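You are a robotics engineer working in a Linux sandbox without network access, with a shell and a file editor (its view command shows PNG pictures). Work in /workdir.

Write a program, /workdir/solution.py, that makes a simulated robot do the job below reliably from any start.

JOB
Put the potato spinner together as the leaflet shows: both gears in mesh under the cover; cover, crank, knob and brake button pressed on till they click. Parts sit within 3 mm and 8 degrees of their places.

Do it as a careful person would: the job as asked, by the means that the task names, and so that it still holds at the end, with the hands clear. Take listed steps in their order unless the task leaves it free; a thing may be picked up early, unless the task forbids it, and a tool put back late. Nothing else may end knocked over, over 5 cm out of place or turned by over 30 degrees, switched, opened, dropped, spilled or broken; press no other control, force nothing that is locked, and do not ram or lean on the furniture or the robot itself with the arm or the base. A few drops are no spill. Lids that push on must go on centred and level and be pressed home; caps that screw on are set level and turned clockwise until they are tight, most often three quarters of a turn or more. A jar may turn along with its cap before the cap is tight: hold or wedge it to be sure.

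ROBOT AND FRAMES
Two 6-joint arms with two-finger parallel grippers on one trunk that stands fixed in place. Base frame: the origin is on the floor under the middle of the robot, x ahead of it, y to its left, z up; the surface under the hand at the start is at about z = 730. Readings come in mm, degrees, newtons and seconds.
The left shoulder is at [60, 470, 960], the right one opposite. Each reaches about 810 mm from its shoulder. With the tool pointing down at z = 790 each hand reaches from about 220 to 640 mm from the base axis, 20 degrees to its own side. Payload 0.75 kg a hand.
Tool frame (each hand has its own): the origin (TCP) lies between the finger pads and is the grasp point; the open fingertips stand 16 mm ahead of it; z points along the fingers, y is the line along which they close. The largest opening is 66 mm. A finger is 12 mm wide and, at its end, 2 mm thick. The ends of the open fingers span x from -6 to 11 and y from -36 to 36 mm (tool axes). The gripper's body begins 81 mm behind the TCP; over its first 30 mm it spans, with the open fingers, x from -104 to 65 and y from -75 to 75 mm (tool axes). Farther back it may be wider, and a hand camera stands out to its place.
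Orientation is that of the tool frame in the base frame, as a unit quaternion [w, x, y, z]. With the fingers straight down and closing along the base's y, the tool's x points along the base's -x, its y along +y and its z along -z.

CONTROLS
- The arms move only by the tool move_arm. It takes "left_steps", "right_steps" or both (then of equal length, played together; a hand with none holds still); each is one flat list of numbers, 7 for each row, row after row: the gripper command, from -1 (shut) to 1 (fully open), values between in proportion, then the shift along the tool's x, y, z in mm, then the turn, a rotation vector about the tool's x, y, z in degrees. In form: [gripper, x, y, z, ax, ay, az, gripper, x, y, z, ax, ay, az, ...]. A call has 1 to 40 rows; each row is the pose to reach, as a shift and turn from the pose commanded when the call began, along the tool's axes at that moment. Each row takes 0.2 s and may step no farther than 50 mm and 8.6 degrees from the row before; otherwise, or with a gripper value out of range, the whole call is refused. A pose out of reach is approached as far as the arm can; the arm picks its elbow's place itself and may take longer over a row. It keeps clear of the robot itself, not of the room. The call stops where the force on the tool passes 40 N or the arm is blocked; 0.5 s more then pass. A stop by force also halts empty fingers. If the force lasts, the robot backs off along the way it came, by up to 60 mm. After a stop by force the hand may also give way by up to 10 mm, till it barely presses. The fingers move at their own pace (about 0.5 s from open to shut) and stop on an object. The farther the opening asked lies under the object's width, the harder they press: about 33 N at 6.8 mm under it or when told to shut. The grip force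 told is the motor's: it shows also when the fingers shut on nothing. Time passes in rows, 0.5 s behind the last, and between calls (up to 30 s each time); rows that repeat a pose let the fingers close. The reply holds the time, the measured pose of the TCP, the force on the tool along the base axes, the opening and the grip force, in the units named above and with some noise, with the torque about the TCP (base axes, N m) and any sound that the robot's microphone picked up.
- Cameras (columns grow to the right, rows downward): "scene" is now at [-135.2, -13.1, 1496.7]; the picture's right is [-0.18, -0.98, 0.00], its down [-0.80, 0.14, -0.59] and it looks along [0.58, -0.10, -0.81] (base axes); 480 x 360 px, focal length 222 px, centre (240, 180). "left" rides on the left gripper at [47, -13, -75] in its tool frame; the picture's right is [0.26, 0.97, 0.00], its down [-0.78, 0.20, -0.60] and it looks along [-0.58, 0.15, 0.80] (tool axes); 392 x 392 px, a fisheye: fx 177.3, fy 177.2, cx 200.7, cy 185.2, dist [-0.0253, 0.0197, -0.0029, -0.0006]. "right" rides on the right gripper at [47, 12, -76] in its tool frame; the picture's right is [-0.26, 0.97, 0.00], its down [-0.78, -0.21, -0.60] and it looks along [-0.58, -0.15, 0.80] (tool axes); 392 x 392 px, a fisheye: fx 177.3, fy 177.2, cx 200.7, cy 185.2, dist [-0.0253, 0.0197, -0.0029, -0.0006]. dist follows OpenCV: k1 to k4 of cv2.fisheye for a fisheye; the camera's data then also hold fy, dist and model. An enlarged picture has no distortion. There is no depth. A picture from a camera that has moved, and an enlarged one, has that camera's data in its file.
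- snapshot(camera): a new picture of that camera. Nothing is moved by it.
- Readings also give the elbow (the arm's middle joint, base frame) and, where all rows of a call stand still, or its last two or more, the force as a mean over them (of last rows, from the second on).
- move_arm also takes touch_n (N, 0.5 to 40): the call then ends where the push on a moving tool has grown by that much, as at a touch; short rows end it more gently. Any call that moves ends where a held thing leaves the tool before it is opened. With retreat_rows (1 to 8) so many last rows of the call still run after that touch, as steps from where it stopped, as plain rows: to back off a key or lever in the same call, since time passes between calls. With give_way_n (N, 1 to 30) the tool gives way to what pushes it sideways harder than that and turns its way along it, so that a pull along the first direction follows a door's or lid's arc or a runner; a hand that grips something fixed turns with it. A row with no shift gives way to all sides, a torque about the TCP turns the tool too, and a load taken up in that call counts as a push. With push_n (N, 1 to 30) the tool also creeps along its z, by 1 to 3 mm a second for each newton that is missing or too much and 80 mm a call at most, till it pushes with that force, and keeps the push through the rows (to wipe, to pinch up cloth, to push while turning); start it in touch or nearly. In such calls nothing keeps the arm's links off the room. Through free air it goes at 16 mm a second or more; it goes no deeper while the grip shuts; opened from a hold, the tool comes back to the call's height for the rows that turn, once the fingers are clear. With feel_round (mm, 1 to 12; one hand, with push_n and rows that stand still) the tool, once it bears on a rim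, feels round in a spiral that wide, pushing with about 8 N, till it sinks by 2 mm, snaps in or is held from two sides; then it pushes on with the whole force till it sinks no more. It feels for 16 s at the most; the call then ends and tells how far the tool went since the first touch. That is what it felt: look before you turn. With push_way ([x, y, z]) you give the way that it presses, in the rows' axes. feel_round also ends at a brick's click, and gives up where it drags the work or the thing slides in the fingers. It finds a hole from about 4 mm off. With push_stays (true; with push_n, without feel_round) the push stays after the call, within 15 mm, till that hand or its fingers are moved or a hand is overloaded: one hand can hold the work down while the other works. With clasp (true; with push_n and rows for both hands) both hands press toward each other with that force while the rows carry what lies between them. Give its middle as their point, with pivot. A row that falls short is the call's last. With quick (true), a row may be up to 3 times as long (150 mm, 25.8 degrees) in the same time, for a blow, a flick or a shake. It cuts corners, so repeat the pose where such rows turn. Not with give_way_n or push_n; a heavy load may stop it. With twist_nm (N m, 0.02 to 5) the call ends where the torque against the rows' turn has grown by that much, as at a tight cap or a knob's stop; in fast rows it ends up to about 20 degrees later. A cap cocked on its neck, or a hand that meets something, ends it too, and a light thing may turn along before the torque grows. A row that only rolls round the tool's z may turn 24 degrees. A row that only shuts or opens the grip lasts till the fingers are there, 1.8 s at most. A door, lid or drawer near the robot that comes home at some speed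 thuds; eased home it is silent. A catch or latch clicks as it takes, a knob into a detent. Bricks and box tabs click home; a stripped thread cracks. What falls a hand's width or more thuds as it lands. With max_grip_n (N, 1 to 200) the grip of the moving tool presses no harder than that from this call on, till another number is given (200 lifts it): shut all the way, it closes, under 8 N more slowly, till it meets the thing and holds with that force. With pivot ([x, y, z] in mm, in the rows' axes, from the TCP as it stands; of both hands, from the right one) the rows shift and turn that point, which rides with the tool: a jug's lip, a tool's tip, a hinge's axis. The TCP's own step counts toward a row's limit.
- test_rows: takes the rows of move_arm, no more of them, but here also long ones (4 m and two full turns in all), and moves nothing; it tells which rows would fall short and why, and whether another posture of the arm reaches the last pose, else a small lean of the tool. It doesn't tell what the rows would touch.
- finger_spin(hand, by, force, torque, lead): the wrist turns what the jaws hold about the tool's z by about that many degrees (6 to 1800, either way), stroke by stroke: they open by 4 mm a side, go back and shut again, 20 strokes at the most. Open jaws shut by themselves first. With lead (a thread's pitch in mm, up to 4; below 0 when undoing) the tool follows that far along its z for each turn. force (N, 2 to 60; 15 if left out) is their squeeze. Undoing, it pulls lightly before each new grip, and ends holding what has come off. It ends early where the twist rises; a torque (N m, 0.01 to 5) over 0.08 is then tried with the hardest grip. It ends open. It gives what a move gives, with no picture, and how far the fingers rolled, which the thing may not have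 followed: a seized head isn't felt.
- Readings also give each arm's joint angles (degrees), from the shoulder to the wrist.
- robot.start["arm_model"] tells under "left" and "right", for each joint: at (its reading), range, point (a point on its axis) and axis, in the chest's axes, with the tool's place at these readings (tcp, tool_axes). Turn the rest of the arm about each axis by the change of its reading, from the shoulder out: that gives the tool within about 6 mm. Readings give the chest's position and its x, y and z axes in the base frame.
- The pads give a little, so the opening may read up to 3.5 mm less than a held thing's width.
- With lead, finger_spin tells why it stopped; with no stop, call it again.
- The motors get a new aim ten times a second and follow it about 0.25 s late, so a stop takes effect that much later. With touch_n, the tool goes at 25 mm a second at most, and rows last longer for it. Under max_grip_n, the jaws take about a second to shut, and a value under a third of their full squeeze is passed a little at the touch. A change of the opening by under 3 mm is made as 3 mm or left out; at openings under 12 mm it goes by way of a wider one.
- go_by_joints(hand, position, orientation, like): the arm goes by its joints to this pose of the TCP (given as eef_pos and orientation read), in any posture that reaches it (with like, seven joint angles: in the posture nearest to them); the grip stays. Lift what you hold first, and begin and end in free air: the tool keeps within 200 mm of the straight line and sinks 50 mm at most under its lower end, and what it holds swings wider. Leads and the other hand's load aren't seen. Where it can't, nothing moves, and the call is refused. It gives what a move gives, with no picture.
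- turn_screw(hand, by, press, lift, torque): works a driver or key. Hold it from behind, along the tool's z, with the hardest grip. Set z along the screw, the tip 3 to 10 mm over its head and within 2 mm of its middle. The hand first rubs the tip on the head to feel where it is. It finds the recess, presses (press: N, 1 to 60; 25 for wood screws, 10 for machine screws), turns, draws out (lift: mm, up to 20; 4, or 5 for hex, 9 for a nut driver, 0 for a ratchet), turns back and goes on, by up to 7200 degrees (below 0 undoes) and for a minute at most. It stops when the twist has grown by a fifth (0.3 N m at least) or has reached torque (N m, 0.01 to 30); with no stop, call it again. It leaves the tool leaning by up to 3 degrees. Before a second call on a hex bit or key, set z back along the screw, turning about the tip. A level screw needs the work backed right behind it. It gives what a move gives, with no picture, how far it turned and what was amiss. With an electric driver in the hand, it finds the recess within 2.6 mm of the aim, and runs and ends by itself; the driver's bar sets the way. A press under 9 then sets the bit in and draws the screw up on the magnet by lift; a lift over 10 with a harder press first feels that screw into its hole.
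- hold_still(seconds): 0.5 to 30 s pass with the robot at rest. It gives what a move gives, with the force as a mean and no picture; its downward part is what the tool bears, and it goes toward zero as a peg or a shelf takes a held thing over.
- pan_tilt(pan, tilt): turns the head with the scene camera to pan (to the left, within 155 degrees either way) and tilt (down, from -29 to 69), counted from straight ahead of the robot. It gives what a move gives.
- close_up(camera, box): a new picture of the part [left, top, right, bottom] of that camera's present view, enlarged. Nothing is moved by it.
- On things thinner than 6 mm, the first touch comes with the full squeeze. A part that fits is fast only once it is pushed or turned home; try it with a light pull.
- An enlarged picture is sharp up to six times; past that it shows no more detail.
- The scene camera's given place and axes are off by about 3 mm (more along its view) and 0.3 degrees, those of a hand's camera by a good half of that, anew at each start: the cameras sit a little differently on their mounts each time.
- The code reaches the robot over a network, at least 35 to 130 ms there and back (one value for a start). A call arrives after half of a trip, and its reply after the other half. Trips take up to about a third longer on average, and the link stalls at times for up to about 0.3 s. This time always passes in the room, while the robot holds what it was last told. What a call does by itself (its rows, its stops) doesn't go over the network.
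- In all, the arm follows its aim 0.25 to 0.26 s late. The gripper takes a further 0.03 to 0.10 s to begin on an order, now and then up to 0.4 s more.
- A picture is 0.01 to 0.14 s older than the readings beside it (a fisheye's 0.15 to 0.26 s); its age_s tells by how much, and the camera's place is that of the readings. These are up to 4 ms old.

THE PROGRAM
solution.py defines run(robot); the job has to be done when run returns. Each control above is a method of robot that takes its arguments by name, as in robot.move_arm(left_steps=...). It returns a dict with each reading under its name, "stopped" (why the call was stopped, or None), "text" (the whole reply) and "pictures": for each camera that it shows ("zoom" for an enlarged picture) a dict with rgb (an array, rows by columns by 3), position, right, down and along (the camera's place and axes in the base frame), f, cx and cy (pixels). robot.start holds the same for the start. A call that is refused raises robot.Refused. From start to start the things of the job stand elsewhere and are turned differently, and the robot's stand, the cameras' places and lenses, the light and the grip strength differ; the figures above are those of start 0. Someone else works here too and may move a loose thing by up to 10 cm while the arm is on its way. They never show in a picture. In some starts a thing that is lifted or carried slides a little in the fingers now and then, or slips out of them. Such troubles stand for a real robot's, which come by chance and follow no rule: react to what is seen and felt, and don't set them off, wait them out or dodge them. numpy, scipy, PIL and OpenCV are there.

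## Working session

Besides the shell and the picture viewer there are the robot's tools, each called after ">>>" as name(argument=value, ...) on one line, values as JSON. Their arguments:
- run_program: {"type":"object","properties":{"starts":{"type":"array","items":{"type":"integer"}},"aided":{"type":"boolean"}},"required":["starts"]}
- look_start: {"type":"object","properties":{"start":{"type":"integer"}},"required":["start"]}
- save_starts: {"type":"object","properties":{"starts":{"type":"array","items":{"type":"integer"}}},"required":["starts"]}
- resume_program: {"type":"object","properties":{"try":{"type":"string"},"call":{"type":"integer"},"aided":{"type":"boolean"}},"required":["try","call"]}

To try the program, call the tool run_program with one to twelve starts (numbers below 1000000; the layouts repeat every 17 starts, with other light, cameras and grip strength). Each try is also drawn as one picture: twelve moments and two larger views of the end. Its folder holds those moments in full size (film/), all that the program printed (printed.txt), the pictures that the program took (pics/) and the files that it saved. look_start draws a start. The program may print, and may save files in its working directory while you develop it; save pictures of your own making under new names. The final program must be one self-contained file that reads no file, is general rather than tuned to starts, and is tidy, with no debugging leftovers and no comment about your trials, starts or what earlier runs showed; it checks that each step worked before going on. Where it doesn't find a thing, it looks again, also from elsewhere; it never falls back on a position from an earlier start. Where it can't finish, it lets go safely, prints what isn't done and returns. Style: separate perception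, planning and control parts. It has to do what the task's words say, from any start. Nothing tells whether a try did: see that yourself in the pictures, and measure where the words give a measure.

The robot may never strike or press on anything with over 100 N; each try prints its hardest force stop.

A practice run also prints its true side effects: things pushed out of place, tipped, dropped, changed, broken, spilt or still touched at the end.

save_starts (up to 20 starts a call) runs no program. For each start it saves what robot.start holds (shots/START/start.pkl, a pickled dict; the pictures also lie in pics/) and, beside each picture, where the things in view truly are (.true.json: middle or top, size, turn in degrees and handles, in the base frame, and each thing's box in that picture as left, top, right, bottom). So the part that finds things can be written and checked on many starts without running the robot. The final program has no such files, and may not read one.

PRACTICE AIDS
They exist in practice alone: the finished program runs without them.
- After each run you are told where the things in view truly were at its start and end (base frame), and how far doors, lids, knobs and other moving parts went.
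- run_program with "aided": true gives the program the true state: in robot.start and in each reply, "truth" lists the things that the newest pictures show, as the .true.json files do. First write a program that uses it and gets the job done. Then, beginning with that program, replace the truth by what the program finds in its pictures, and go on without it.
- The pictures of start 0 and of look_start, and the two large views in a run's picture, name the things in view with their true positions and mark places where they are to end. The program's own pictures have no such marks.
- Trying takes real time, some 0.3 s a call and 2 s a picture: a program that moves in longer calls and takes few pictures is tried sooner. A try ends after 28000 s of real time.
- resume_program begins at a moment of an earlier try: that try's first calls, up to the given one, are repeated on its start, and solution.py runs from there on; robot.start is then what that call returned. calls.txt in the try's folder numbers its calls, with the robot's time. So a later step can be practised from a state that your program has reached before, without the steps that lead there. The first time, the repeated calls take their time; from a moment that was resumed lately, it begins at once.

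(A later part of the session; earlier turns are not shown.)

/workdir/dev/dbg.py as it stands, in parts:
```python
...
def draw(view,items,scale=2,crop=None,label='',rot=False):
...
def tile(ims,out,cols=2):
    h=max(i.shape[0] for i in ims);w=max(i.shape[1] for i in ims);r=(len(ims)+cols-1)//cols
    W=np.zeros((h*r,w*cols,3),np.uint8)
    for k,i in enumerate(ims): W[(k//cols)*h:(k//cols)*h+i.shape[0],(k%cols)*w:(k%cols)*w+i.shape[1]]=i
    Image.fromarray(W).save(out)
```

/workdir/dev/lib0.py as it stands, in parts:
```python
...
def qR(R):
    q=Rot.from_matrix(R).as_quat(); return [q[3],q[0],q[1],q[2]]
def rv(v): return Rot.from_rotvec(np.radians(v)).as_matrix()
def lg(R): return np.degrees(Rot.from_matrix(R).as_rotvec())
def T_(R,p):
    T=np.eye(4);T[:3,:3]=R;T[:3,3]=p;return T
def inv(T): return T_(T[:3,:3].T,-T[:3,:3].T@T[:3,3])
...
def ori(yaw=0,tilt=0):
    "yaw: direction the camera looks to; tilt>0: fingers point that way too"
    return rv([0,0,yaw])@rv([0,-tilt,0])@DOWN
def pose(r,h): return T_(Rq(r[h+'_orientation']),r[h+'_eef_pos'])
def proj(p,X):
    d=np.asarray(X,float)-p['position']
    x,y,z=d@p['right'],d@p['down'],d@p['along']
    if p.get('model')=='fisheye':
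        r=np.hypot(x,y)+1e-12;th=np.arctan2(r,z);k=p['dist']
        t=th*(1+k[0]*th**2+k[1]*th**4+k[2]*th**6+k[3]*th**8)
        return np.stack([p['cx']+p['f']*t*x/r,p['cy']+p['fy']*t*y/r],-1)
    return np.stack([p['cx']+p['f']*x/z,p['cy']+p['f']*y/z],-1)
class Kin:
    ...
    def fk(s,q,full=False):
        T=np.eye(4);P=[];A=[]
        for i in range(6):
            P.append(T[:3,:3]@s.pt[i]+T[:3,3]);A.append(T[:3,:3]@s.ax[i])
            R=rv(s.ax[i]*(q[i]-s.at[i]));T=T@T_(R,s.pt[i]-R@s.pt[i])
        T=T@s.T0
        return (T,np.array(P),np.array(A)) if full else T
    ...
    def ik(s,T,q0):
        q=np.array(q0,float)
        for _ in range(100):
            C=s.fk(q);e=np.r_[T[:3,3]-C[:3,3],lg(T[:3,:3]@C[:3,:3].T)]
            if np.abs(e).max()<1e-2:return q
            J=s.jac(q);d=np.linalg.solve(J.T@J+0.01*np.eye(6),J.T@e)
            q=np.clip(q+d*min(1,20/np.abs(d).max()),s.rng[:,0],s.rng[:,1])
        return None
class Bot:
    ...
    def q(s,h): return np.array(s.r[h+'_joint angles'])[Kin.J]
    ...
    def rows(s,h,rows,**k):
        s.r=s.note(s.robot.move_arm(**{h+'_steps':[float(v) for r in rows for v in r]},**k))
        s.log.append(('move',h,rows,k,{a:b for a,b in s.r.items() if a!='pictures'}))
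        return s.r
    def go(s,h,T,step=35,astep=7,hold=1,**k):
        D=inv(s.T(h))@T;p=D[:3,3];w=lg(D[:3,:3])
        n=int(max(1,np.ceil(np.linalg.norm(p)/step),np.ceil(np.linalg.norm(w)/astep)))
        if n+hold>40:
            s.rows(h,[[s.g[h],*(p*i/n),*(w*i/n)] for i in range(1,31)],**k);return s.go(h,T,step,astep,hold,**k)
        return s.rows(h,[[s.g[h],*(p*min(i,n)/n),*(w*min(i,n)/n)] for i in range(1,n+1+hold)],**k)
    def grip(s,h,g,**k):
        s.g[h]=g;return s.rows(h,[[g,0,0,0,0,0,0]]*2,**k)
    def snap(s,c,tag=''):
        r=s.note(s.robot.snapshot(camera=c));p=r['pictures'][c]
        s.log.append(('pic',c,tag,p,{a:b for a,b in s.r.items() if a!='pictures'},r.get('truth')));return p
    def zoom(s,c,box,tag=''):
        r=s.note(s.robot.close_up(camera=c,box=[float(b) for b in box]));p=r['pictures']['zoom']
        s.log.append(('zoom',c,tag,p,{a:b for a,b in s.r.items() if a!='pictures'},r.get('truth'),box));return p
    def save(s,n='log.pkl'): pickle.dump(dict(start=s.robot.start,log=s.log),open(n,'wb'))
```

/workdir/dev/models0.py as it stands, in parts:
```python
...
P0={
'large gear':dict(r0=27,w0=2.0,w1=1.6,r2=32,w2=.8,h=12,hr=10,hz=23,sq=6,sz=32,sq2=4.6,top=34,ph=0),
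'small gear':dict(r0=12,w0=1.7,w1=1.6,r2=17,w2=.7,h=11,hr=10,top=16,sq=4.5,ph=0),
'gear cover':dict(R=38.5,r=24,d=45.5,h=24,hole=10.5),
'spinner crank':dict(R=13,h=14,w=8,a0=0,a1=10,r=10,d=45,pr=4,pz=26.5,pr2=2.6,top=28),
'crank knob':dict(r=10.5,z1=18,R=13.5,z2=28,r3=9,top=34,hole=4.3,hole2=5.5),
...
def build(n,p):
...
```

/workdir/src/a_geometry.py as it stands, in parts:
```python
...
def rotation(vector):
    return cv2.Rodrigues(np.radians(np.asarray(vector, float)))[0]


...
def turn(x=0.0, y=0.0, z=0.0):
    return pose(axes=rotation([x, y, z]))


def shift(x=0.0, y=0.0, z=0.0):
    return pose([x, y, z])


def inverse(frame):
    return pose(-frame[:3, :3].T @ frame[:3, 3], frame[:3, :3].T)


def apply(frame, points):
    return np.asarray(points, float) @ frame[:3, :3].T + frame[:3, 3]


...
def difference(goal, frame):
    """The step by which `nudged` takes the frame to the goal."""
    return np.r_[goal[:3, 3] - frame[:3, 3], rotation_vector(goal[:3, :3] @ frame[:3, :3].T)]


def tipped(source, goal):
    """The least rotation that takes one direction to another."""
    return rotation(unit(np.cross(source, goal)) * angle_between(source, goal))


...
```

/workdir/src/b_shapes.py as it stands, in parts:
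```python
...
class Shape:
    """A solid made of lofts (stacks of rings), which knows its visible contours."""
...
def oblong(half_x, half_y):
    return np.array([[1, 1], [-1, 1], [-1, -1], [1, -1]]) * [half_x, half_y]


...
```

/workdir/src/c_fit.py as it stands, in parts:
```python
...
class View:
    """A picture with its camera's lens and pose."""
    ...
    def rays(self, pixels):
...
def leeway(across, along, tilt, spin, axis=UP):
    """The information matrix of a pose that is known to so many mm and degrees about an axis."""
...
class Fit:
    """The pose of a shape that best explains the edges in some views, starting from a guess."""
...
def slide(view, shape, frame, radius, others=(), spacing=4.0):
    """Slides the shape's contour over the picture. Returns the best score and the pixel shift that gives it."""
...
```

```bash
cd /workdir/dev; cat > models1.py <<'E'
from models0 import *
P1={k:dict(v) for k,v in P0.items()}
P1['large gear'].update(r0=27.1,w0=1.9,w1=1.65,w2=.63,h=10,hr=10,hz=21,sq=6,sz=32,sq2=4.6,top=34,ph=7.5)
P1['small gear'].update(r0=12.1,w0=1.85,w1=1.75,w2=.65,h=10,hr=10,top=16,sq=4.25)
P1['gear cover'].update(r=23.7,d=45.6,hole=10.8)
P1['spinner crank'].update(h=15,w=7.6,a1=11,r=9,d=46,pr=3.8,pz=26.8,pr2=2.7)
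P1['brake button'].update(r=9,z1=11,z2=22,r3=9)
P1['spinner lid'].update(t=2.1,cr=11.5,ch=3,hole=6.4,d=45.7,br=11.7,bh=3.3,pr=3.85,pz=20,sx=-12,sy=-61.6,sr=12.7,si=9.4,sh=9.5,hx=-56.5,hw=5.6,hl=24.5,hh=25.5)
P1['spinner basket'].update(z=75,ri=77.5,cr=12,cz=78,nr=6.3,nz=90,sq=4.1)
P1['spinner bowl'].update(br=15,f0=65,f1=76.4,b0=4,b1=8.5,pz=15.4,top=19.5)
def tpose(t):
    n=t['name'];T=pose([t['centre'][0],t['centre'][1],730])@turn(z=t['yaw'])
    if n=='gear cover':T=T@shift(15.4)
    if n=='spinner crank':T=T@shift(-21)
    if n=='spinner lid':T=T@shift(z=12)
    if n=='crank knob':T=T@shift(z=13)@turn(y=-84)@shift(z=-17)
    return T
def combine(items): return Shape(*[apply(T,l) for s,T in items for l in s.lofts])
def finger_blockers(tool,gap):
    out=[]
    for sg in (1,-1):
        rings=[np.c_[oblong(hx,hy)+[cx,sg*(gap/2+hy-2)],np.full(4,z)] for hx,hy,cx,z in [(0,0,0,-90),(45,25,0,-90),(10,5,2,19),(0,0,2,19)]]
        out.append((Shape(rings),tool))
    return out
E
cat > t3.py <<'E'
from pfit import *
from models1 import *
import lib0,json
res=[];ims=[]
for run in ['006_start0','006_start6','006_start13']:
    L=pickle.load(open(f'/workdir/runs/{run}/log.pkl','rb'))
    tr={t['name']:t for t in L['start']['truth']}
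    names=['spinner lid','spinner basket','gear cover','large gear','small gear','spinner crank','brake button','spinner bowl']
    items=[(build(n,P1[n]),tpose(tr[n])) for n in names[:-1]]
    items.append((Shape(*build(names[-1],P1[names[-1]]).lofts[:2]),tpose(tr[names[-1]])))
    c0=np.array([400,0,740.]);S=combine([(s,shift(*-c0)@T) for s,T in items])
    cmd=None
    for e in L['log']:
        if e[0]=='cmd':cmd=e
        if e[0]!='pic':continue
        h=e[1];v=View(e[3]);r=e[4];tool=lib0.pose(r,h);v.blockers=finger_blockers(tool,66)
        T=pose(c0);best=None
        for roll in (-3,0,3):
            Tr=v.frame@turn(z=roll)@inverse(v.frame)@T
            sc,d=slide(v,S,Tr,20)
            if best is None or sc>best[0]:best=sc,d,Tr
        sc,d,Tr=best
        a=v.rays(v.centre);bb=v.rays(v.centre+d)
        T1=pose(v.eye)@pose(axes=tipped(a,bb))@pose(-v.eye)@Tr
        f=Fit([v],S,T1,leeway(30,30,6,6),reach=10)
        f=Fit([v],S,f.frame,leeway(30,30,6,6),reach=4)
        Ctrue=T@inverse(f.frame)@v.frame
        Ttrue=T@inverse(f.frame)@tool
        res.append(dict(run=run,h=h,q=np.array(r[h+'_joint angles'])[lib0.Kin.J],qc=cmd[2],tool=tool,cam=v.frame,Ctrue=Ctrue,Ttrue=Ttrue,score=f.score,n=f.count,info=f.information,F=f.frame,T=T,start=L['start'],force=r[h+'_contact_force']))
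        if run=='006_start0':print(h[0],res[-1]['q'].round(0),difference(Ttrue,tool),'%.2f %d'%(f.score,f.count))
        if len(res)%16==1: ims.append(draw(v,[(S,f.frame)],1.3))
pickle.dump(res,open('cal.pkl','wb'));tile(ims[:6],'/workdir/pics/a.png',3)
E
time python3 t3.py
```

```text
l [39. 45. 53. -5. 87. 30.] [-1.6   0.17  1.88 -0.05  1.68  1.6 ] 0.67 454
l [ 22.   2. 124.  18.  51.  35.] [ 3.09  0.54  7.38 -1.08  2.51  1.72] 0.75 427
l [ 16. -11. 136.  14.  42. -22.] [ 2.5   2.15  3.81 -1.64  2.07  1.49] 0.67 556
l [26. 17. 91.  1. 50. 58.] [-0.46  0.02  4.82 -0.66  1.71  1.33] 0.72 462
l [26. 18. 90.  1. 50. 58.] [-1.64  0.18  4.81 -0.69  1.2   1.12] 0.74 456
l [26. 18. 90.  1. 51. 58.] [-1.81  1.15  4.26 -0.93  1.23  1.12] 0.72 471
l [ 38.  -7. 119. -17.  63.  46.] [ 0.71  1.57  3.33 -0.29  2.51  1.67] 0.77 178
l [ 44.  51.  37.  14.  84. 121.] [ 1.2   4.33  4.43 -1.01  2.07  0.53] 0.73 659
l [ 45.  10. 101.   3.  77. -80.] [ 4.44  1.8   5.18 -0.13  3.25  1.57] 0.70 481
l [53. 32. 70.  6. 77. 61.] [ 2.34  5.93  2.96 -0.7   2.79  1.26] 0.73 744
l [53. 32. 69.  6. 77. 62.] [ 2.72  5.34  3.55 -0.84  2.74  1.27] 0.71 741
l [53. 33. 69.  6. 77. 62.] [ 2.69  5.6   3.22 -0.68  2.81  1.33] 0.72 750
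l [56. 25. 88.  2. 62. -6.] [ 1.79  5.95  2.15 -0.26  2.35  1.77] 0.74 717
l [ 53.   9. 117. -22.  45. 102.] [2.12 5.73 0.48 0.47 2.15 2.6 ] 0.74 519
l [64. 26. 80. -8. 69. 19.] [2.71 7.4  0.68 0.03 2.55 1.79] 0.71 714
l [ 37.   7. 104.   6.  74. -16.] [ 4.14  3.5   5.93 -0.99  3.51  1.68] 0.80 339
l [ 37.   6. 104.   6.  74. -16.] [ 4.38  3.63  6.33 -0.99  3.54  1.62] 0.80 335
l [ 37.   7. 105.   6.  73. -16.] [ 3.7   3.23  5.78 -1.16  3.59  1.65] 0.80 348
l [ 59.   3. 113. -17.  50. 104.] [ 2.71  6.07 -0.4   0.2   2.55  2.2 ] 0.73 664
l [40. 55. 23. -4. 99. -4.] [-1.35 -2.24  1.43  0.66  1.73  0.65] 0.70 460
l [ 52.  52.  31.   8. 104. -53.] [ 4.48  6.46  2.91 -0.69  2.96  0.47] 0.74 628
l [ 44.  36.  68.   1.  68. -26.] [ 4.76  6.01  0.87 -1.06  3.33  1.29] 0.71 715
l [ 44.  35.  67.   1.  69. -26.] [ 3.93  6.5   1.37 -1.18  3.08  1.27] 0.72 689
l [ 44.  36.  68.   1.  68. -25.] [ 4.34  6.38  0.98 -1.12  3.25  1.34] 0.72 722
r [50. 44. 48.  1. 76. 78.] [ 0.21 -1.65  2.73  2.71  3.03 -2.68] 0.76 511
r [ 24.   8. 106.   9.  70. -45.] [-2.99  0.89  3.69  2.37  0.95 -3.68] 0.75 436
r [ 46.  42.  51.  10.  87. 115.] [ 1.78 -0.13  4.05  2.23  2.96 -2.77] 0.76 743
r [  24.   13.  103.   -6.   54. -110.] [-1.57 -3.33  1.64  2.86  0.86 -3.91] 0.73 561
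r [  24.   12.  104.   -6.   53. -110.] [-0.7  -3.2   2.08  2.78  0.98 -3.81] 0.73 556
r [  23.   13.  104.   -6.   54. -110.] [-1.49 -3.26  1.82  2.8   0.93 -3.97] 0.73 561
r [ 27.  15.  96.  -1.  60. -50.] [-2.95 -1.13  2.98  2.69  1.22 -3.65] 0.76 491
r [ 28.  -4. 123.  -1.  53.  41.] [-0.67  3.24  4.02  2.35  1.72 -4.21] 0.77 280
r [ 22.  13. 100.  -6.  46. -16.] [-2.87 -2.29  1.58  3.35  0.75 -3.5 ] 0.77 240
r [ 25.  16.  97. -11.  78.  26.] [-3.06  1.55  0.55  2.42  0.91 -3.62] 0.78 171
r [ 25.  16.  96. -11.  78.  26.] [-2.5   4.48  1.78  1.58  1.01 -3.43] 0.77 179
r [ 24.  17.  97. -11.  78.  26.] [-2.92  3.01  1.62  1.82  1.   -3.66] 0.78 167
r [ 59.  33.  78. -17.  58. -40.] [-3.48 -6.2  -1.97  2.9   2.47 -3.88] 0.75 402
r [ 55.  42.  48.  -1. 101. -14.] [-4.58 -1.49  3.27  1.83  2.32 -2.54] 0.74 719
r [ 18.  25.  89.  14.  70. -48.] [-0.26  0.31  5.49  2.3   1.14 -3.61] 0.77 404
r [ 19. -17. 132.  -2.  47.  55.] [ 1.15 -0.22  6.07  3.01  1.45 -2.79] 0.77 255
r [ 19. -18. 132.  -3.  47.  56.] [ 1.7  -0.58  6.61  3.01  1.51 -2.93] 0.76 258
r [ 20. -18. 133.  -2.  47.  55.] [ 1.39 -0.77  6.06  3.16  1.6  -3.13] 0.76 250
r [52. 21. 82. -6. 75.  4.] [-5.94  0.21  0.19  2.02  1.99 -3.31] 0.75 574
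r [ 11.  10. 102.   9.  52. 117.] [ 4.32  1.37  8.49  2.36  0.88 -3.64] 0.73 271
r [44. 20. 95.  9. 62. 13.] [-1.48  1.77  4.15  2.03  2.51 -3.86] 0.77 606
r [ 13.   5. 109.   9.  76.  93.] [ 1.93  4.85  5.19  1.68  0.73 -3.46] 0.76 220
r [ 13.   4. 109.   8.  76.  94.] [ 2.32  4.73  5.37  1.83  0.95 -3.57] 0.77 211
r [ 13.   5. 110.   9.  76.  94.] [ 3.44  7.98  7.01  0.78  1.2  -3.43] 0.77 198
real	0m30.662s
user	0m59.875s
sys	0m0.266s
```

View /workdir/pics/a.png

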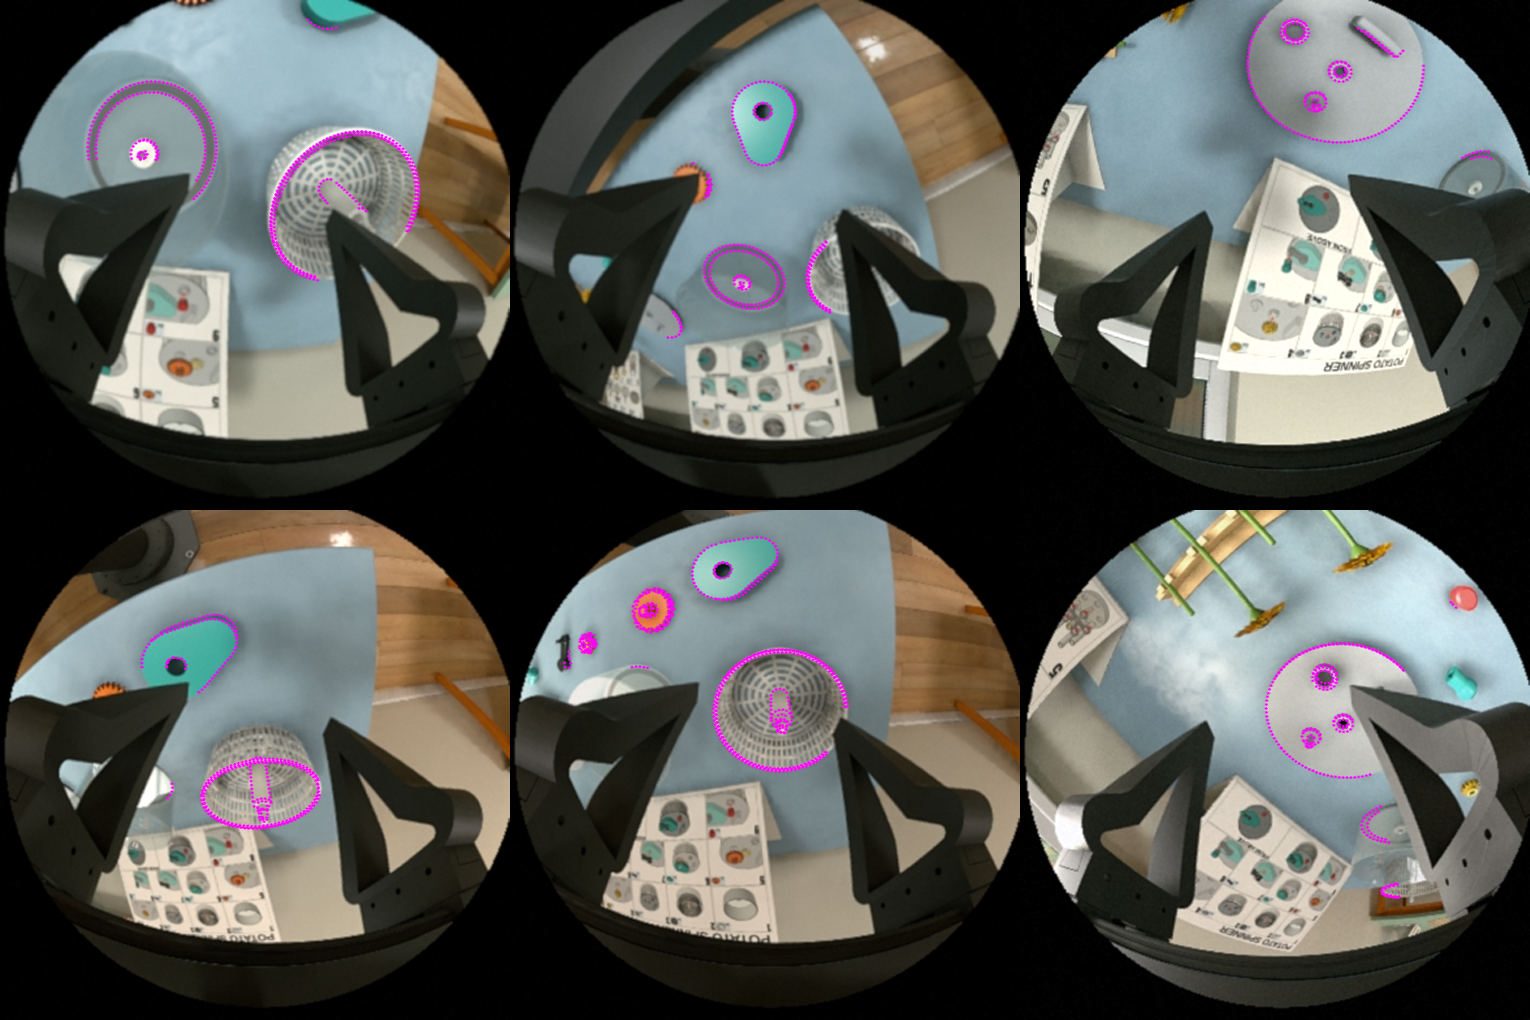

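```bash
cd /workdir/dev; cat > t4.py <<'E'
from dbg import *
import lib0
from scipy.optimize import least_squares
res=pickle.load(open('cal.pkl','rb'))
def grav(k,q):
    T,P,A=k.fk(q,True)
    ms=[((P[1]+P[2])/2,0.8,2),((P[2]+P[4])/2,0.85,4),((P[4]+T[:3,3])/2,0.9,6)]
    return np.array([sum(m*9.81e-3*np.cross(c-P[j],[0,0,-1])@A[j] for c,m,n in ms if j<n) for j in range(6)])
def run(D,terms,show=False):
    k=lib0.Kin(D[0]['start'],D[0]['h'])
    G=[grav(k,d['q']) for d in D]
    Ls=[]
    for d in D:
        C=np.linalg.inv(d['info'])+np.diag([.5,.5,.5,.1,.1,.1])**2
        Ls.append(np.linalg.cholesky(np.linalg.inv(C)).T)
    qm=np.mean([d['q'] for d in D],0)
    sig=np.r_[np.full(6,3.),[1.5]*3,[.3]*3,np.full(6,.3 if 'g' in terms else 1e-6),np.full(6,.02 if 's' in terms else 1e-9),np.array([3,3,3,.5,.5,.5])*(1 if 'b' in terms else 1e-6),np.full(6,.3 if 'p' in terms else 1e-6)]
    def pred(x,i):
        d=D[i];q=d['q'];dq=x[:6]+x[12:18]*G[i]+x[18:24]*(q-qm)+x[30:36]*np.tanh(G[i]/.05)
        B=pose(k.pt[1])@pose(x[24:27],rotation(x[27:30]))@pose(-k.pt[1])
        tool=B@k.fk(q+dq)@inverse(k.fk(q))@d['tool']
        return tool@inverse(d['tool'])@d['cam']@pose(x[6:9],rotation(x[9:12])),tool
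    def f(u):
        x=u*sig;r=[u]
        for i,d in enumerate(D):
            C,_=pred(x,i);r.append(Ls[i]@difference(d['cam']@inverse(C)@d['T'],d['F']))
        return np.concatenate(r)
    o=least_squares(f,np.zeros(len(sig)),loss='soft_l1',f_scale=2);x=o.x*sig
    E=np.array([difference(pred(x,i)[0]@inverse(d['cam'])@d['tool'],d['Ttrue']) for i,d in enumerate(D)])
    print(D[0]['run'],D[0]['h'][0],'%4s'%terms,'cost %5.0f'%o.cost,'mad',1.48*np.median(np.abs(E),0),'off',x[:6])
    if show:print('     cam',x[6:12],'g',x[12:18],'\n     s',x[18:24]*100,'b',x[24:30],'p',x[30:36])
for r in ['006_start0','006_start6','006_start13']:
  for h in ('left','right'):
    D=[d for d in res if d['run']==r and d['h']==h and d['score']>.6]
    for t in ('','g','gp','gs','gb'):run(D,t,t=='gp')
E
time python3 t4.py
```

```text
006_start0 l      cost   171 mad [3.06 2.41 1.25 0.63 0.95 0.17] off [-1.16  0.17 -0.48  2.07  1.43 -0.09]
006_start0 l    g cost   159 mad [2.8  2.88 1.56 0.5  0.69 0.17] off [-1.16  0.81  0.34  2.09  1.56 -0.11]
006_start0 l   gp cost   159 mad [2.78 2.9  1.56 0.5  0.68 0.16] off [-1.16  0.81  0.33  2.1   1.56 -0.11]
     cam [ 0.78  1.96 -3.31  0.08 -0.05 -0.07] g [-0.   -0.02 -0.32 -0.51 -0.24  0.  ] 
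     s [-0. -0. -0.  0. -0.  0.] b [ 0.  0. -0. -0. -0. -0.] p [-0.    0.01  0.    0.   -0.01  0.  ]
006_start0 l   gs cost   147 mad [2.74 2.4  1.56 0.49 0.71 0.2 ] off [-1.14  1.    0.38  2.12  1.4  -0.13]
006_start0 l   gb cost   103 mad [3.12 2.13 1.37 0.65 0.67 0.12] off [-0.64 -0.64  1.2   2.28  1.15  0.23]
006_start0 r      cost    90 mad [1.63 1.5  1.4  0.32 0.51 0.2 ] off [-1.09 -0.27 -0.01  2.87  0.28  1.57]
006_start0 r    g cost    84 mad [2.18 1.33 1.04 0.27 0.43 0.23] off [-1.1  -0.72  0.41  2.88  0.1   1.58]
006_start0 r   gp cost    84 mad [2.11 1.33 1.03 0.28 0.42 0.24] off [-1.09 -0.68  0.39  2.88  0.08  1.58]
     cam [ 0.88 -0.49 -1.41  0.02  0.05  0.06] g [ 0.    0.04 -0.04  0.14 -0.1  -0.  ] 
     s [ 0.  0.  0. -0. -0. -0.] b [-0. -0. -0.  0.  0.  0.] p [ 0.   -0.01  0.   -0.02 -0.01 -0.01]
006_start0 r   gs cost    47 mad [1.88 1.53 1.08 0.28 0.4  0.37] off [-1.17 -0.35  0.12  2.98  0.37  1.57]
006_start0 r   gb cost    29 mad [1.34 1.15 1.31 0.13 0.34 0.2 ] off [-0.98 -0.27 -0.19  3.08  0.18  1.6 ]
006_start6 l      cost   128 mad [1.09 1.19 3.08 0.46 0.5  0.29] off [ 0.34  0.14 -0.09 -0.38 -0.08 -1.06]
006_start6 l    g cost   109 mad [1.36 1.16 2.38 0.42 0.49 0.26] off [ 0.3  -0.59  1.34 -0.33 -0.12 -1.12]
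006_start6 l   gp cost   107 mad [1.35 1.09 2.36 0.44 0.51 0.24] off [ 0.3  -0.72  1.36 -0.31 -0.09 -1.13]
     cam [ 1.72  1.86 -2.87 -0.01 -0.08 -0.12] g [ 0.    0.12 -0.38 -0.45 -0.41  0.  ] 
     s [ 0.  0. -0. -0.  0. -0.] b [ 0. -0.  0. -0. -0.  0.] p [ 0.   -0.01  0.01  0.07  0.09  0.  ]
006_start6 l   gs cost    95 mad [1.34 0.95 1.91 0.35 0.43 0.28] off [ 0.26 -0.08 -0.28 -0.28  0.11 -1.11]
006_start6 l   gb cost    88 mad [1.47 1.01 1.73 0.24 0.39 0.22] off [ 0.06 -0.93  1.02 -0.16 -0.31 -1.38]
006_start6 r      cost    75 mad [1.69 1.6  1.01 0.26 0.52 0.15] off [ 0.06 -0.6   0.19  1.22 -0.29  1.39]
006_start6 r    g cost    71 mad [1.65 1.42 0.8  0.27 0.58 0.13] off [ 0.07 -0.69  0.57  1.23 -0.26  1.4 ]
006_start6 r   gp cost    70 mad [1.68 1.41 0.78 0.28 0.56 0.13] off [ 0.06 -0.76  0.52  1.23 -0.25  1.39]
     cam [ 0.3  -3.11  0.53 -0.26  0.03  0.01] g [ 0.    0.03 -0.1  -0.18 -0.48  0.  ] 
     s [ 0. -0.  0.  0. -0. -0.] b [ 0. -0.  0. -0.  0. -0.] p [-0.   -0.01  0.01  0.05  0.06  0.01]
006_start6 r   gs cost    66 mad [1.74 1.51 0.9  0.27 0.59 0.15] off [ 0.05 -0.61  0.52  1.22 -0.2   1.38]
006_start6 r   gb cost    31 mad [0.92 0.77 0.78 0.27 0.44 0.08] off [-0.33  0.13 -0.74  1.03 -0.06  1.1 ]
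006_start13 l      cost   171 mad [2.03 2.17 3.73 0.69 0.67 0.21] off [-0.65 -0.26  0.38  1.69 -0.11  2.69]
006_start13 l    g cost   163 mad [2.54 2.24 2.74 0.63 0.71 0.2 ] off [-0.66 -0.76  1.59  1.69 -0.1   2.7 ]
006_start13 l   gp cost   163 mad [2.57 2.24 2.73 0.63 0.72 0.2 ] off [-0.66 -0.75  1.59  1.69 -0.11  2.7 ]
     cam [-1.31  1.6  -4.01  0.02 -0.03  0.01] g [-0.    0.07 -0.33 -0.29  0.07 -0.  ] 
     s [-0.  0.  0.  0.  0.  0.] b [ 0.  0. -0. -0. -0.  0.] p [ 0.   -0.01  0.02  0.01 -0.03 -0.  ]
006_start13 l   gs cost   151 mad [2.85 2.41 2.55 0.66 0.67 0.29] off [-0.64 -0.06 -0.98  1.66  0.19  2.73]
006_start13 l   gb cost   113 mad [1.91 2.43 2.16 0.53 0.7  0.15] off [-0.67 -0.04  1.12  2.08 -0.14  2.55]
006_start13 r      cost    35 mad [1.48 1.16 1.27 0.34 0.39 0.08] off [ 0.   -0.1   0.18 -0.09 -0.23 -1.79]
006_start13 r    g cost    34 mad [1.28 1.13 1.43 0.33 0.37 0.07] off [ 0.   -0.27  0.52 -0.09 -0.29 -1.78]
006_start13 r   gp cost    34 mad [1.26 1.12 1.45 0.34 0.38 0.07] off [-0.   -0.29  0.62 -0.09 -0.29 -1.79]
     cam [ 0.59 -1.34  1.58 -0.1  -0.02 -0.05] g [ 0.    0.02 -0.1  -0.14  0.03 -0.  ] 
     s [ 0. -0.  0. -0.  0.  0.] b [ 0. -0. -0.  0. -0.  0.] p [ 0.   -0.    0.01  0.01  0.03 -0.  ]
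006_start13 r   gs cost    32 mad [1.33 1.18 1.38 0.31 0.38 0.07] off [ 0.02 -0.75  0.71 -0.11 -0.23 -1.75]
006_start13 r   gb cost    29 mad [0.95 1.45 1.   0.31 0.2  0.09] off [-0.01  0.01  0.46  0.01 -0.17 -1.8 ]
real	1m11.099s
user	1m11.204s
sys	0m0.060s
```

```bash
cd /workdir
cat > solution.py <<'E'
import sys; sys.path.insert(0,'/workdir/dev')
from lib0 import *
def run(robot):
    b=Bot(robot); np.set_printoptions(precision=2,suppress=True,linewidth=170)
    out=open('out.txt','w');P=lambda *a:print(*a,file=out,flush=True)
    h='left';k=b.kin[h];S=dict(C=b.T(h))
    def play(Ts,**kw):
        C=S['C'];r=b.rows(h,[[b.g[h],*(inv(C)@T)[:3,3],*lg((inv(C)@T)[:3,:3])] for T in Ts],**kw);S['C']=Ts[-1];return r
    def line(T,step=30,hold=1):
        C=S['C'];D=inv(C)@T;w=lg(D[:3,:3]);n=int(max(1,np.ceil(np.linalg.norm(D[:3,3])/step),np.ceil(np.linalg.norm(w)/7)))
        return [C@T_(rv(w*i/n),D[:3,3]*i/n) for i in range(1,n+1)]+[T]*hold
    sh=lambda d:T_(np.eye(3),d)
    b.go('right',T_(ori(0,0),[330,-430,1000]))
    G=T_(ori(-48,20),[470,10,900]);play(line(G))
    Rz=rv([0,0,-48])
    for name,ax in (('radial',Rz[:,0]),('side',Rz[:,1]),('z',Rz[:,2])):
        L=[]
        for s in list(np.arange(1,9))+list(np.arange(7,-9,-1))+list(np.arange(-7,1)):
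            play([sh(ax*s)@G]);L.append(np.r_[s,Rz.T@(b.T(h)[:3,3]-G[:3,3]),b.q(h)-k.ik(S['C'],b.q(h))])
        np.save(name,np.array(L))
    q0=k.ik(G,b.q(h));rng=np.random.default_rng(0)
    for rep in (1,2):
      for i in range(6):
        play(line(sh(rng.uniform(-20,20,3)+[0,0,15])@G))
        A=np.array([1,1.2,-1.2,1.2,1.2,1.2]);n=14
        play(line(G)+[k.fk(q0+A*(-1)**j*(1-j/n))@inv(k.fk(q0))@G for j in range(n+1) for _ in range(rep)])
        P('dither',rep,Rz.T@(b.T(h)[:3,3]-G[:3,3]),b.q(h)-q0)
    for i in range(8):
        play(line(sh(rng.uniform(-20,20,3)+[0,0,15])@G))
        A=np.array([-1,-1.5,-1.5,1.5,1.5,1.5]);F=lambda s:k.fk(q0+A*s)@inv(k.fk(q0))@G
        play(line(F(1),hold=2)+[F(s) for s in (.7,.45,.25,.1,0,0)])
        P('oneway',Rz.T@(b.T(h)[:3,3]-G[:3,3]),b.q(h)-q0)
    r=robot.hold_still(seconds=10);P(Rz.T@(pose(r,h)[:3,3]-G[:3,3]))
    b.g[h]=-1
    G=T_(ori(-30,15),[400,150,880]);play(line(G));G=sh([0,0,-105])@G;play(line(G))
    def rep(t,r): P(t,r['stopped'],b.T(h)[:3,3]-G[:3,3],lg(b.T(h)[:3,:3]@G[:3,:3].T),r[h+'_contact_force'],r['time_s'],[l for l in r['text'].split('\n') if not l.startswith(('left','right','chest','head','time'))])
    rep('above',b.r)
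    rep('touch',play(line(sh([0,0,-50])@G,step=4),touch_n=3))
    rep('zero',b.rows(h,[[-1,0,0,0,0,0,0]]*2))
    dn=list(b.T(h)[:3,:3].T@[0,0,-1])
    rep('push15',b.rows(h,[[-1,0,0,0,0,0,0]]*20,push_n=15,push_way=dn))
    rep('zero',b.rows(h,[[-1,0,0,0,0,0,0]]*2))
    rep('push30',b.rows(h,[[-1,0,0,0,0,0,0]]*20,push_n=30,push_way=dn))
    rep('zero',b.rows(h,[[-1,0,0,0,0,0,0]]*2))
    for i in range(6): rep('up5',b.rows(h,[[-1,*(-5*np.array(dn)),0,0,0]]*2))
    for i in range(12): rep('dn5',b.rows(h,[[-1,*(5*np.array(dn)),0,0,0]]*2))
    rep('up',b.rows(h,[[-1,*(-45*j*np.array(dn)),0,0,0] for j in (1,2,3)]))
    P(b.r['text'])
    b.save()
E
```

```text
(no output)
```

>>> run_program(starts=[0], aided=true)

```text
start 0: the program ran to its end; ended at 228 s after 166 calls; force stops 2, the hardest at 42 N; side effects: none; picture: runs/007_start0/film.png
truly, at the start (base frame, mm): spinner bowl middle [490.0, 43.0, 777.0], turned -91.0 degrees; spinner basket middle [523.0, 249.0, 782.0], turned 83.0 degrees; spinner lid middle [472.0, -266.0, 749.0], turned -7.0 degrees; small gear middle [261.0, -9.0, 738.0], turned 25.0 degrees; large gear middle [300.0, 86.0, 747.0], turned -168.0 degrees; gear cover middle [292.0, 229.0, 742.0], turned 146.0 degrees; spinner crank middle [327.0, -10.0, 744.0], turned 74.0 degrees; crank knob middle [297.0, -224.0, 743.0], turned 121.0 degrees; brake button middle [309.0, -133.0, 742.0], turned -158.0 degrees; yellow silk gerbera middle [335.0, -512.0, 759.0], turned 106.0 degrees
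truly, at the end (base frame, mm): spinner bowl middle [490.0, 43.0, 777.0], turned -91.0 degrees; spinner basket middle [523.0, 249.0, 782.0], turned 83.0 degrees; spinner lid middle [472.0, -266.0, 749.0], turned -7.0 degrees; small gear middle [261.0, -9.0, 738.0], turned 25.0 degrees; large gear middle [300.0, 86.0, 747.0], turned -168.0 degrees; gear cover middle [292.0, 229.0, 742.0], turned 146.0 degrees; spinner crank middle [327.0, -10.0, 744.0], turned 74.0 degrees; crank knob middle [297.0, -224.0, 743.0], turned 121.0 degrees; brake button middle [309.0, -133.0, 742.0], turned -158.0 degrees; yellow silk gerbera middle [335.0, -512.0, 759.0], turned 106.0 degrees; yellow silk gerbera middle [445.0, -512.0, 759.0], turned 106.0 degrees; wooden flower rest middle [390.0, -542.0, 746.0], turned -90.0 degrees; yellow silk gerbera middle [280.0, -572.0, 759.0], turned -74.0 degrees; yellow silk gerbera middle [390.0, -572.0, 759.0], turned -74.0 degrees; yellow silk gerbera middle [500.0, -572.0, 759.0], turned -74.0 degrees; spinner leaflet middle [730.0, -78.0, 863.0], turned -94.0 degrees
```

```bash
cd /workdir/runs/007_start0; cat out.txt | cut -c1-330 | head -52; python3 -c "import matplotlib" ; python3 - <<'E'
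import numpy as np
np.set_printoptions(precision=1,suppress=True,linewidth=200)
for n in ('radial','side','z'):
    L=np.load(n+'.npy');print(n);print(L[:,:4].T)
E
```

```text
dither 1 [ -1.82  -0.38 -10.7 ] [-0.05  1.21 -0.35  0.13  0.6  -0.23]
dither 1 [-1.38 -0.78 -4.6 ] [ 0.05  0.61 -0.45  0.13  0.8  -0.03]
dither 1 [ -1.04  -1.75 -10.7 ] [ 0.05  1.01 -0.05  0.13 -0.   -0.13]
dither 1 [-0.05 -1.84 -6.1 ] [ 0.05  1.01 -0.85  0.33  0.7  -0.33]
dither 1 [-0.33 -0.37 -9.3 ] [ 0.05  1.11 -0.35 -0.17  0.2   0.27]
dither 1 [-1.25 -0.49 -5.3 ] [ 0.05  0.81 -0.55  0.03  0.8  -0.13]
dither 2 [-1.94 -0.81 -6.2 ] [ 0.05  0.61 -0.25  0.03  0.6  -0.23]
dither 2 [-0.59 -0.95 -6.3 ] [ 0.05  0.81 -0.45  0.23  0.4  -0.13]
dither 2 [ 0.69  1.66 -5.2 ] [-0.05  0.91 -0.75 -0.37  0.4   0.07]
dither 2 [ 0.31 -1.9  -5.6 ] [ 0.05  0.91 -0.75  0.23  0.5  -0.03]
dither 2 [-1.25 -1.84 -8.7 ] [ 0.05  1.01 -0.35  0.33  0.5  -0.23]
dither 2 [-0.13 -1.64 -8.1 ] [ 0.05  1.01 -0.45  0.23  0.3  -0.03]
oneway [0.   2.69 1.4 ] [-0.35  0.31 -1.05  0.13  1.1   0.37]
oneway [1.99 3.86 5.2 ] [-0.45  0.01 -0.95  0.23  0.5  -0.03]
oneway [1.21 2.54 0.7 ] [-0.35  0.41 -0.85  0.23  0.6   0.47]
oneway [1.67 3.34 2.1 ] [-0.45  0.31 -0.85  0.43  0.4  -0.03]
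oneway [1.26 2.9  3.  ] [-0.35  0.31 -1.05  0.13  0.8   0.37]
oneway [1.78 2.43 4.7 ] [-0.25  0.01 -0.75 -0.07  0.4   0.37]
oneway [1.57 2.49 2.9 ] [-0.25  0.31 -1.05 -0.07  0.7  -0.03]
oneway [1.51 2.27 0.2 ] [-0.35  0.51 -0.95  0.33  0.6   0.17]
[ 0.48  1.72 -2.4 ]
above None [-0.8 -3.7  3.6] [-0.38 -0.27 -0.57] [-0.5, 0.3, 2.1] 198.6 []
touch stopped in row 6 (left hand): the force on the tool changed by as much as was asked; the commanded pose now lies on the row's line, as far along as the tool got [ -3.   -0.5 -17.8] [ 0.5   0.47 -0.34] [0.1, 0.5, -2.7] 200.4 ["stopped in row 6 (left hand): the force on the tool changed by as much as was asked; the commanded
zero None [ -3.   -0.5 -17.7] [ 0.41  0.61 -0.25] [1.6, -2.6, -2.7] 201.4 []
push15 None [ -1.5  -1.9 -27.4] [ 0.04  0.11 -0.29] [-9.7, 7.6, 15.0] 206.0 []
zero None [ -1.5  -1.9 -27.4] [ 0.04  0.11 -0.29] [-8.7, 8.2, 15.7] 206.9 []
push30 stopped in row 4 (left hand): the force on the tool passed its limit at 42 N (the readings are from after the stop); the commanded pose is now the measured one [ -1.9  -4.2 -27. ] [-0.21  0.05 -0.31] [0.3, -0.8, -0.2] 208.2 ['stops so far: 1, the hardest at 42 N', 'stopped in row 4 (left hand): the force on the tool passe
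zero None [ -1.8  -3.3 -27.2] [-0.08  0.02 -0.41] [-0.2, 0.5, -0.4] 209.2 ['stops so far: 1, the hardest at 42 N']
up5 None [ -2.2  -2.5 -27.2] [ 0.16  0.07 -0.38] [3.5, -2.5, -3.7] 210.2 ['stops so far: 1, the hardest at 42 N']
up5 None [ -2.9  -1.7 -23.4] [ 0.35  0.39 -0.24] [2.6, -4.2, -5.5] 211.1 ['stops so far: 1, the hardest at 42 N']
up5 None [ -2.9  -1.3 -18.8] [ 0.49  0.47 -0.23] [4.5, -5.4, -5.6] 212.1 ['stops so far: 1, the hardest at 42 N']
up5 None [ -2.8  -1.7 -13.7] [ 0.34  0.39 -0.13] [3.7, -5.4, -4.9] 213.0 ['stops so far: 1, the hardest at 42 N']
up5 None [-2.8 -1.9 -9.5] [ 0.35  0.39 -0.24] [3.8, -5.2, -4.9] 214.0 ['stops so far: 1, the hardest at 42 N']
up5 None [-3.1 -1.1 -4.7] [ 0.48  0.48 -0.12] [3.5, -4.3, -4.3] 215.0 ['stops so far: 1, the hardest at 42 N']
dn5 None [-2.4 -2.1 -4.4] [ 0.18  0.19 -0.28] [2.1, -2.9, -0.1] 215.9 ['stops so far: 1, the hardest at 42 N']
dn5 None [-1.1 -3.8 -4.1] [-0.41 -0.26 -0.35] [0.2, -0.7, 2.3] 216.9 ['stops so far: 1, the hardest at 42 N']
dn5 None [-1.1 -3.5 -8.3] [-0.26 -0.18 -0.45] [-2.0, 0.9, 2.9] 217.9 ['stops so far: 1, the hardest at 42 N']
dn5 None [ -1.1  -3.3 -12.8] [-0.12 -0.22 -0.65] [-0.3, 1.7, 3.1] 218.8 ['stops so far: 1, the hardest at 42 N']
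dn5 None [ -1.1  -3.3 -18.7] [-0.09 -0.11 -0.65] [-2.1, 1.3, 3.1] 219.8 ['stops so far: 1, the hardest at 42 N']
dn5 None [ -1.4  -3.1 -23.2] [-0.09 -0.11 -0.65] [-1.6, 1.4, 3.0] 220.8 ['stops so far: 1, the hardest at 42 N']
dn5 None [ -1.6  -2.5 -27.1] [-0.13 -0.22 -0.54] [-4.5, 4.9, 9.2] 221.7 ['stops so far: 1, the hardest at 42 N']
dn5 None [ -1.4  -2.5 -27.3] [-0.13 -0.22 -0.54] [-9.3, 7.7, 18.8] 222.7 ['stops so far: 1, the hardest at 42 N']
dn5 None [ -1.2  -2.6 -27.4] [-0.02 -0.25 -0.53] [-14.6, 13.7, 29.0] 223.6 ['stops so far: 1, the hardest at 42 N']
dn5 stopped in row 2 (left hand): the force on the tool passed its limit at 40 N (the readings are from after the stop); the commanded pose is now the measured one [ -1.6  -2.6 -27.1] [-0.   -0.12 -0.39] [0.4, 0.1, 4.2] 224.7 ['stops so far: 2, the hardest at 42 N', 'stopped in row 2 (left hand): the force on the tool passed its
dn5 None [ -1.5  -2.7 -27.1] [-0.14 -0.2  -0.4 ] [-4.0, 2.5, 9.2] 225.6 ['stops so far: 2, the hardest at 42 N']
dn5 None [ -1.4  -2.7 -27.3] [-0.15 -0.21 -0.43] [-7.9, 6.5, 20.2] 226.6 ['stops so far: 2, the hardest at 42 N']
up None [-6.8  2.1 87.7] [ 0.48  0.48 -0.12] [-0.8, 0.4, -3.1] 227.8 ['stops so far: 2, the hardest at 42 N']
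time_s: 227.8
left_eef_pos: [393.2, 152.1, 862.7]
left_orientation: [0.121, 0.258, 0.958, -0.031]
left_contact_force: [-0.8, 0.4, -3.1]
left_wrist_torque: [-0.03, -0.04, 0.06]
radial
[[  1.    2.    3.    4.    5.    6.    7.    8.    7.    6.    5.    4.    3.    2.    1.    0.   -1.   -2.   -3.   -4.   -5.   -6.   -7.   -8.   -7.   -6.   -5.   -4.   -3.   -2.   -1.    0. ]
 [  0.9   1.    2.8   3.6   4.9   5.    6.1   7.1   7.7   7.5   5.3   5.3   2.6   1.    0.9   0.2  -0.9  -1.6  -2.5  -3.1  -4.9  -5.9  -6.9  -7.9  -7.9  -8.3  -7.6  -5.5  -4.8  -2.8  -1.7  -1. ]
 [ -2.3  -2.2  -2.3  -2.1  -2.1  -2.1  -2.2  -2.   -1.9  -1.8  -1.8  -1.8  -1.8  -1.7  -1.7  -1.6  -1.6  -1.5  -1.6  -1.4  -1.5  -1.4  -1.4  -1.3  -1.2  -1.1  -1.4  -1.2  -1.3  -1.3  -1.2  -1.3]
 [  0.7   0.8  -0.3  -0.1   0.1   0.1  -0.2   0.7   0.9  -0.1  -5.5  -5.6 -11.7 -13.5 -13.2 -13.2 -13.4 -12.8 -12.6 -12.7 -12.8 -12.6 -12.8 -12.9 -12.8 -12.6 -10.8  -6.1  -4.9  -0.5   0.2   0.6]]
side
[[ 1.   2.   3.   4.   5.   6.   7.   8.   7.   6.   5.   4.   3.   2.   1.   0.  -1.  -2.  -3.  -4.  -5.  -6.  -7.  -8.  -7.  -6.  -5.  -4.  -3.  -2.  -1.   0. ]
 [-0.9 -0.7 -0.8 -0.7 -0.7 -0.5 -0.6 -0.4 -0.3 -0.2 -0.1 -0.1  0.1  0.1  0.2  0.1  0.3  0.1  0.1  0.2  0.3  0.4  0.4  0.3  0.4  0.4  0.4  0.4  0.4  0.4  0.5  0.4]
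 [-1.2 -1.2 -0.4  0.2  1.2  2.3  4.   5.1  5.1  5.2  5.2  5.   5.2  5.2  4.1  3.3  2.   1.1 -0.1 -0.6 -1.8 -3.9 -4.1 -5.2 -5.2 -5.2 -5.2 -5.2 -5.4 -5.4 -3.9 -3.1]
 [ 0.8  0.9  0.7  0.9  0.9  0.6  0.8  0.9  0.8  0.8  0.8  0.   0.   0.   0.1  0.1  0.1  0.   0.   0.  -0.2 -0.1 -0.2 -0.4 -0.4 -0.5 -0.5 -0.6 -0.6 -0.6 -0.6 -0.4]]
z
[[ 1.   2.   3.   4.   5.   6.   7.   8.   7.   6.   5.   4.   3.   2.   1.   0.  -1.  -2.  -3.  -4.  -5.  -6.  -7.  -8.  -7.  -6.  -5.  -4.  -3.  -2.  -1.   0. ]
 [ 0.4 -0.1 -0.1 -0.9 -1.1 -1.2 -1.3 -0.8 -0.4 -0.2 -0.   0.7  0.8  1.1  1.3  1.6  0.5  0.7  0.6  1.3  0.9  0.9  1.3  1.3  1.3  1.3  1.  -0.3 -0.5 -0.7 -0.6 -0.9]
 [-3.  -3.  -3.  -2.7 -2.6 -2.7 -2.6 -2.7 -2.6 -2.6 -2.7 -2.7 -2.2 -2.2 -2.1 -2.1 -2.  -1.9 -1.9 -2.  -1.8 -1.7 -1.7 -2.  -1.8 -1.8 -1.7 -1.6 -1.6 -1.5 -1.4 -1.5]
 [-0.5 -0.9 -0.9 -1.2 -1.2 -0.4 -0.2  1.7  1.9  2.   2.2  2.4  2.2  2.2  2.2  2.1 -1.8 -1.9 -2.  -1.8 -3.9 -4.  -4.  -4.7 -4.8 -4.9 -5.5 -5.7 -5.7 -5.7 -4.8 -4.9]]Traceback (most recent call last):
  File "<string>", line 1, in <module>
    import matplotlib
ModuleNotFoundError: No module named 'matplotlib'
```

```bash
cd /workdir
cat > solution.py <<'E'
import sys; sys.path.insert(0,'/workdir/dev')
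from lib0 import *
def run(robot):
    b=Bot(robot); np.set_printoptions(precision=2,suppress=True,linewidth=170)
    out=open('out.txt','w');P=lambda *a:print(*a,file=out,flush=True)
    b.go('right',T_(ori(0,0),[330,-430,1000]))
    b.r=robot.pan_tilt(pan=5,tilt=45)
    sc=b.snap('scene','all');X=np.array([400,50,1020.]);v=X-sc['position'];v/=np.linalg.norm(v)
    z=np.array([0,-1.,0]);z-=v*(z@v);z/=np.linalg.norm(z);u=np.cross(v,z)
    for name,R in (('A',np.c_[u,v,z]),('B',np.c_[-v,u,z]),('C',np.c_[v,-u,z])):
        try: b.r=robot.go_by_joints(hand='left',position=list(X),orientation=qR(R))
        except robot.Refused as e: P(name,e);continue
        b.go('left',T_(R,X))
        c=proj(sc,X-z*90);b.zoom('scene',[c[0]-56,c[1]-42,c[0]+56,c[1]+42],name)
        if name=='A':
            c=proj(sc,X-z*30);b.zoom('scene',[c[0]-30,c[1]-22,c[0]+30,c[1]+22],name)
    b.r=robot.go_by_joints(hand='left',position=[330,300,1000],orientation=qR(ori(0,0)),like=[30,0,0,100,0,80,30])
    for g in (1,0,-1):
        b.grip('left',g);b.grip('left',g);b.snap('left','finger');b.zoom('left',[110,95,290,275],'finger')
    b.grip('left',1)
    off={'left':np.array([-1.16,.17,-.48,2.07,1.43,-.09]),'right':np.array([-1.1,-.3,0,2.9,.3,1.6])}
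    TC={}
    for h in ('left','right'):
        p=robot.start['pictures'][h];TC[h]=inv(pose(robot.start,h))@T_(np.c_[p['right'],p['down'],p['along']],p['position'])
    tr={k:np.array(v['centre']) for k,v in b.truth.items()}
    def look(h,name,dist,yaw,tilt,halves,d=(0,0,0)):
        X=tr[name]+d;R=ori(yaw,tilt)
        p=X-R@TC[h][:3,2]*dist-R@TC[h][:3,3]
        q=b.kin[h].ik(T_(R,p),b.q(h))
        if q is None: P('no ik',name,yaw,tilt);return
        T=b.kin[h].fk(q-off[h]);b.go(h,T);r=b.go(h,T)
        P(name,p,r['stopped'],b.q(h))
        for half in halves: b.zoom(h,[200-half,185-half,200+half,185+half],name)
    def up(h,z=930): 
        T=b.T(h);T[2,3]=z;b.go(h,T)
    L='left'
    look(L,'spinner basket',230,-25,-25,[100,33],(0,0,20))
    look(L,'spinner basket',230,-25,5,[100],(0,0,10))
    look(L,'spinner basket',150,-25,5,[40],(0,0,42))
    look(L,'spinner basket',260,-25,35,[85],(0,0,10))
    look(L,'spinner basket',230,-25,38,[33],(0,0,40))
    up(L)
    look(L,'spinner bowl',260,-45,-10,[100,33],(0,0,-35))
    look(L,'spinner bowl',290,-45,25,[85,33],(0,0,-25))
    up(L);b.go(L,T_(ori(0,0),[320,400,1000]))
    L='right'
    look(L,'spinner lid',270,20,-25,[80]);look(L,'spinner lid',270,0,5,[80,45]);look(L,'spinner lid',270,80,10,[80,45]);look(L,'spinner lid',290,50,30,[80,45])
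    up(L,900)
    look(L,'crank knob',150,30,-30,[33]);look(L,'crank knob',160,30,0,[33]);look(L,'crank knob',160,80,10,[33])
    up(L,860)
    look(L,'spinner crank',160,60,-5,[50]);look(L,'spinner crank',160,120,10,[50]);look(L,'small gear',160,80,0,[33]);look(L,'small gear',150,80,-20,[33])
    up(L,900)
    b.save()
E
```

```text
(no output)
```

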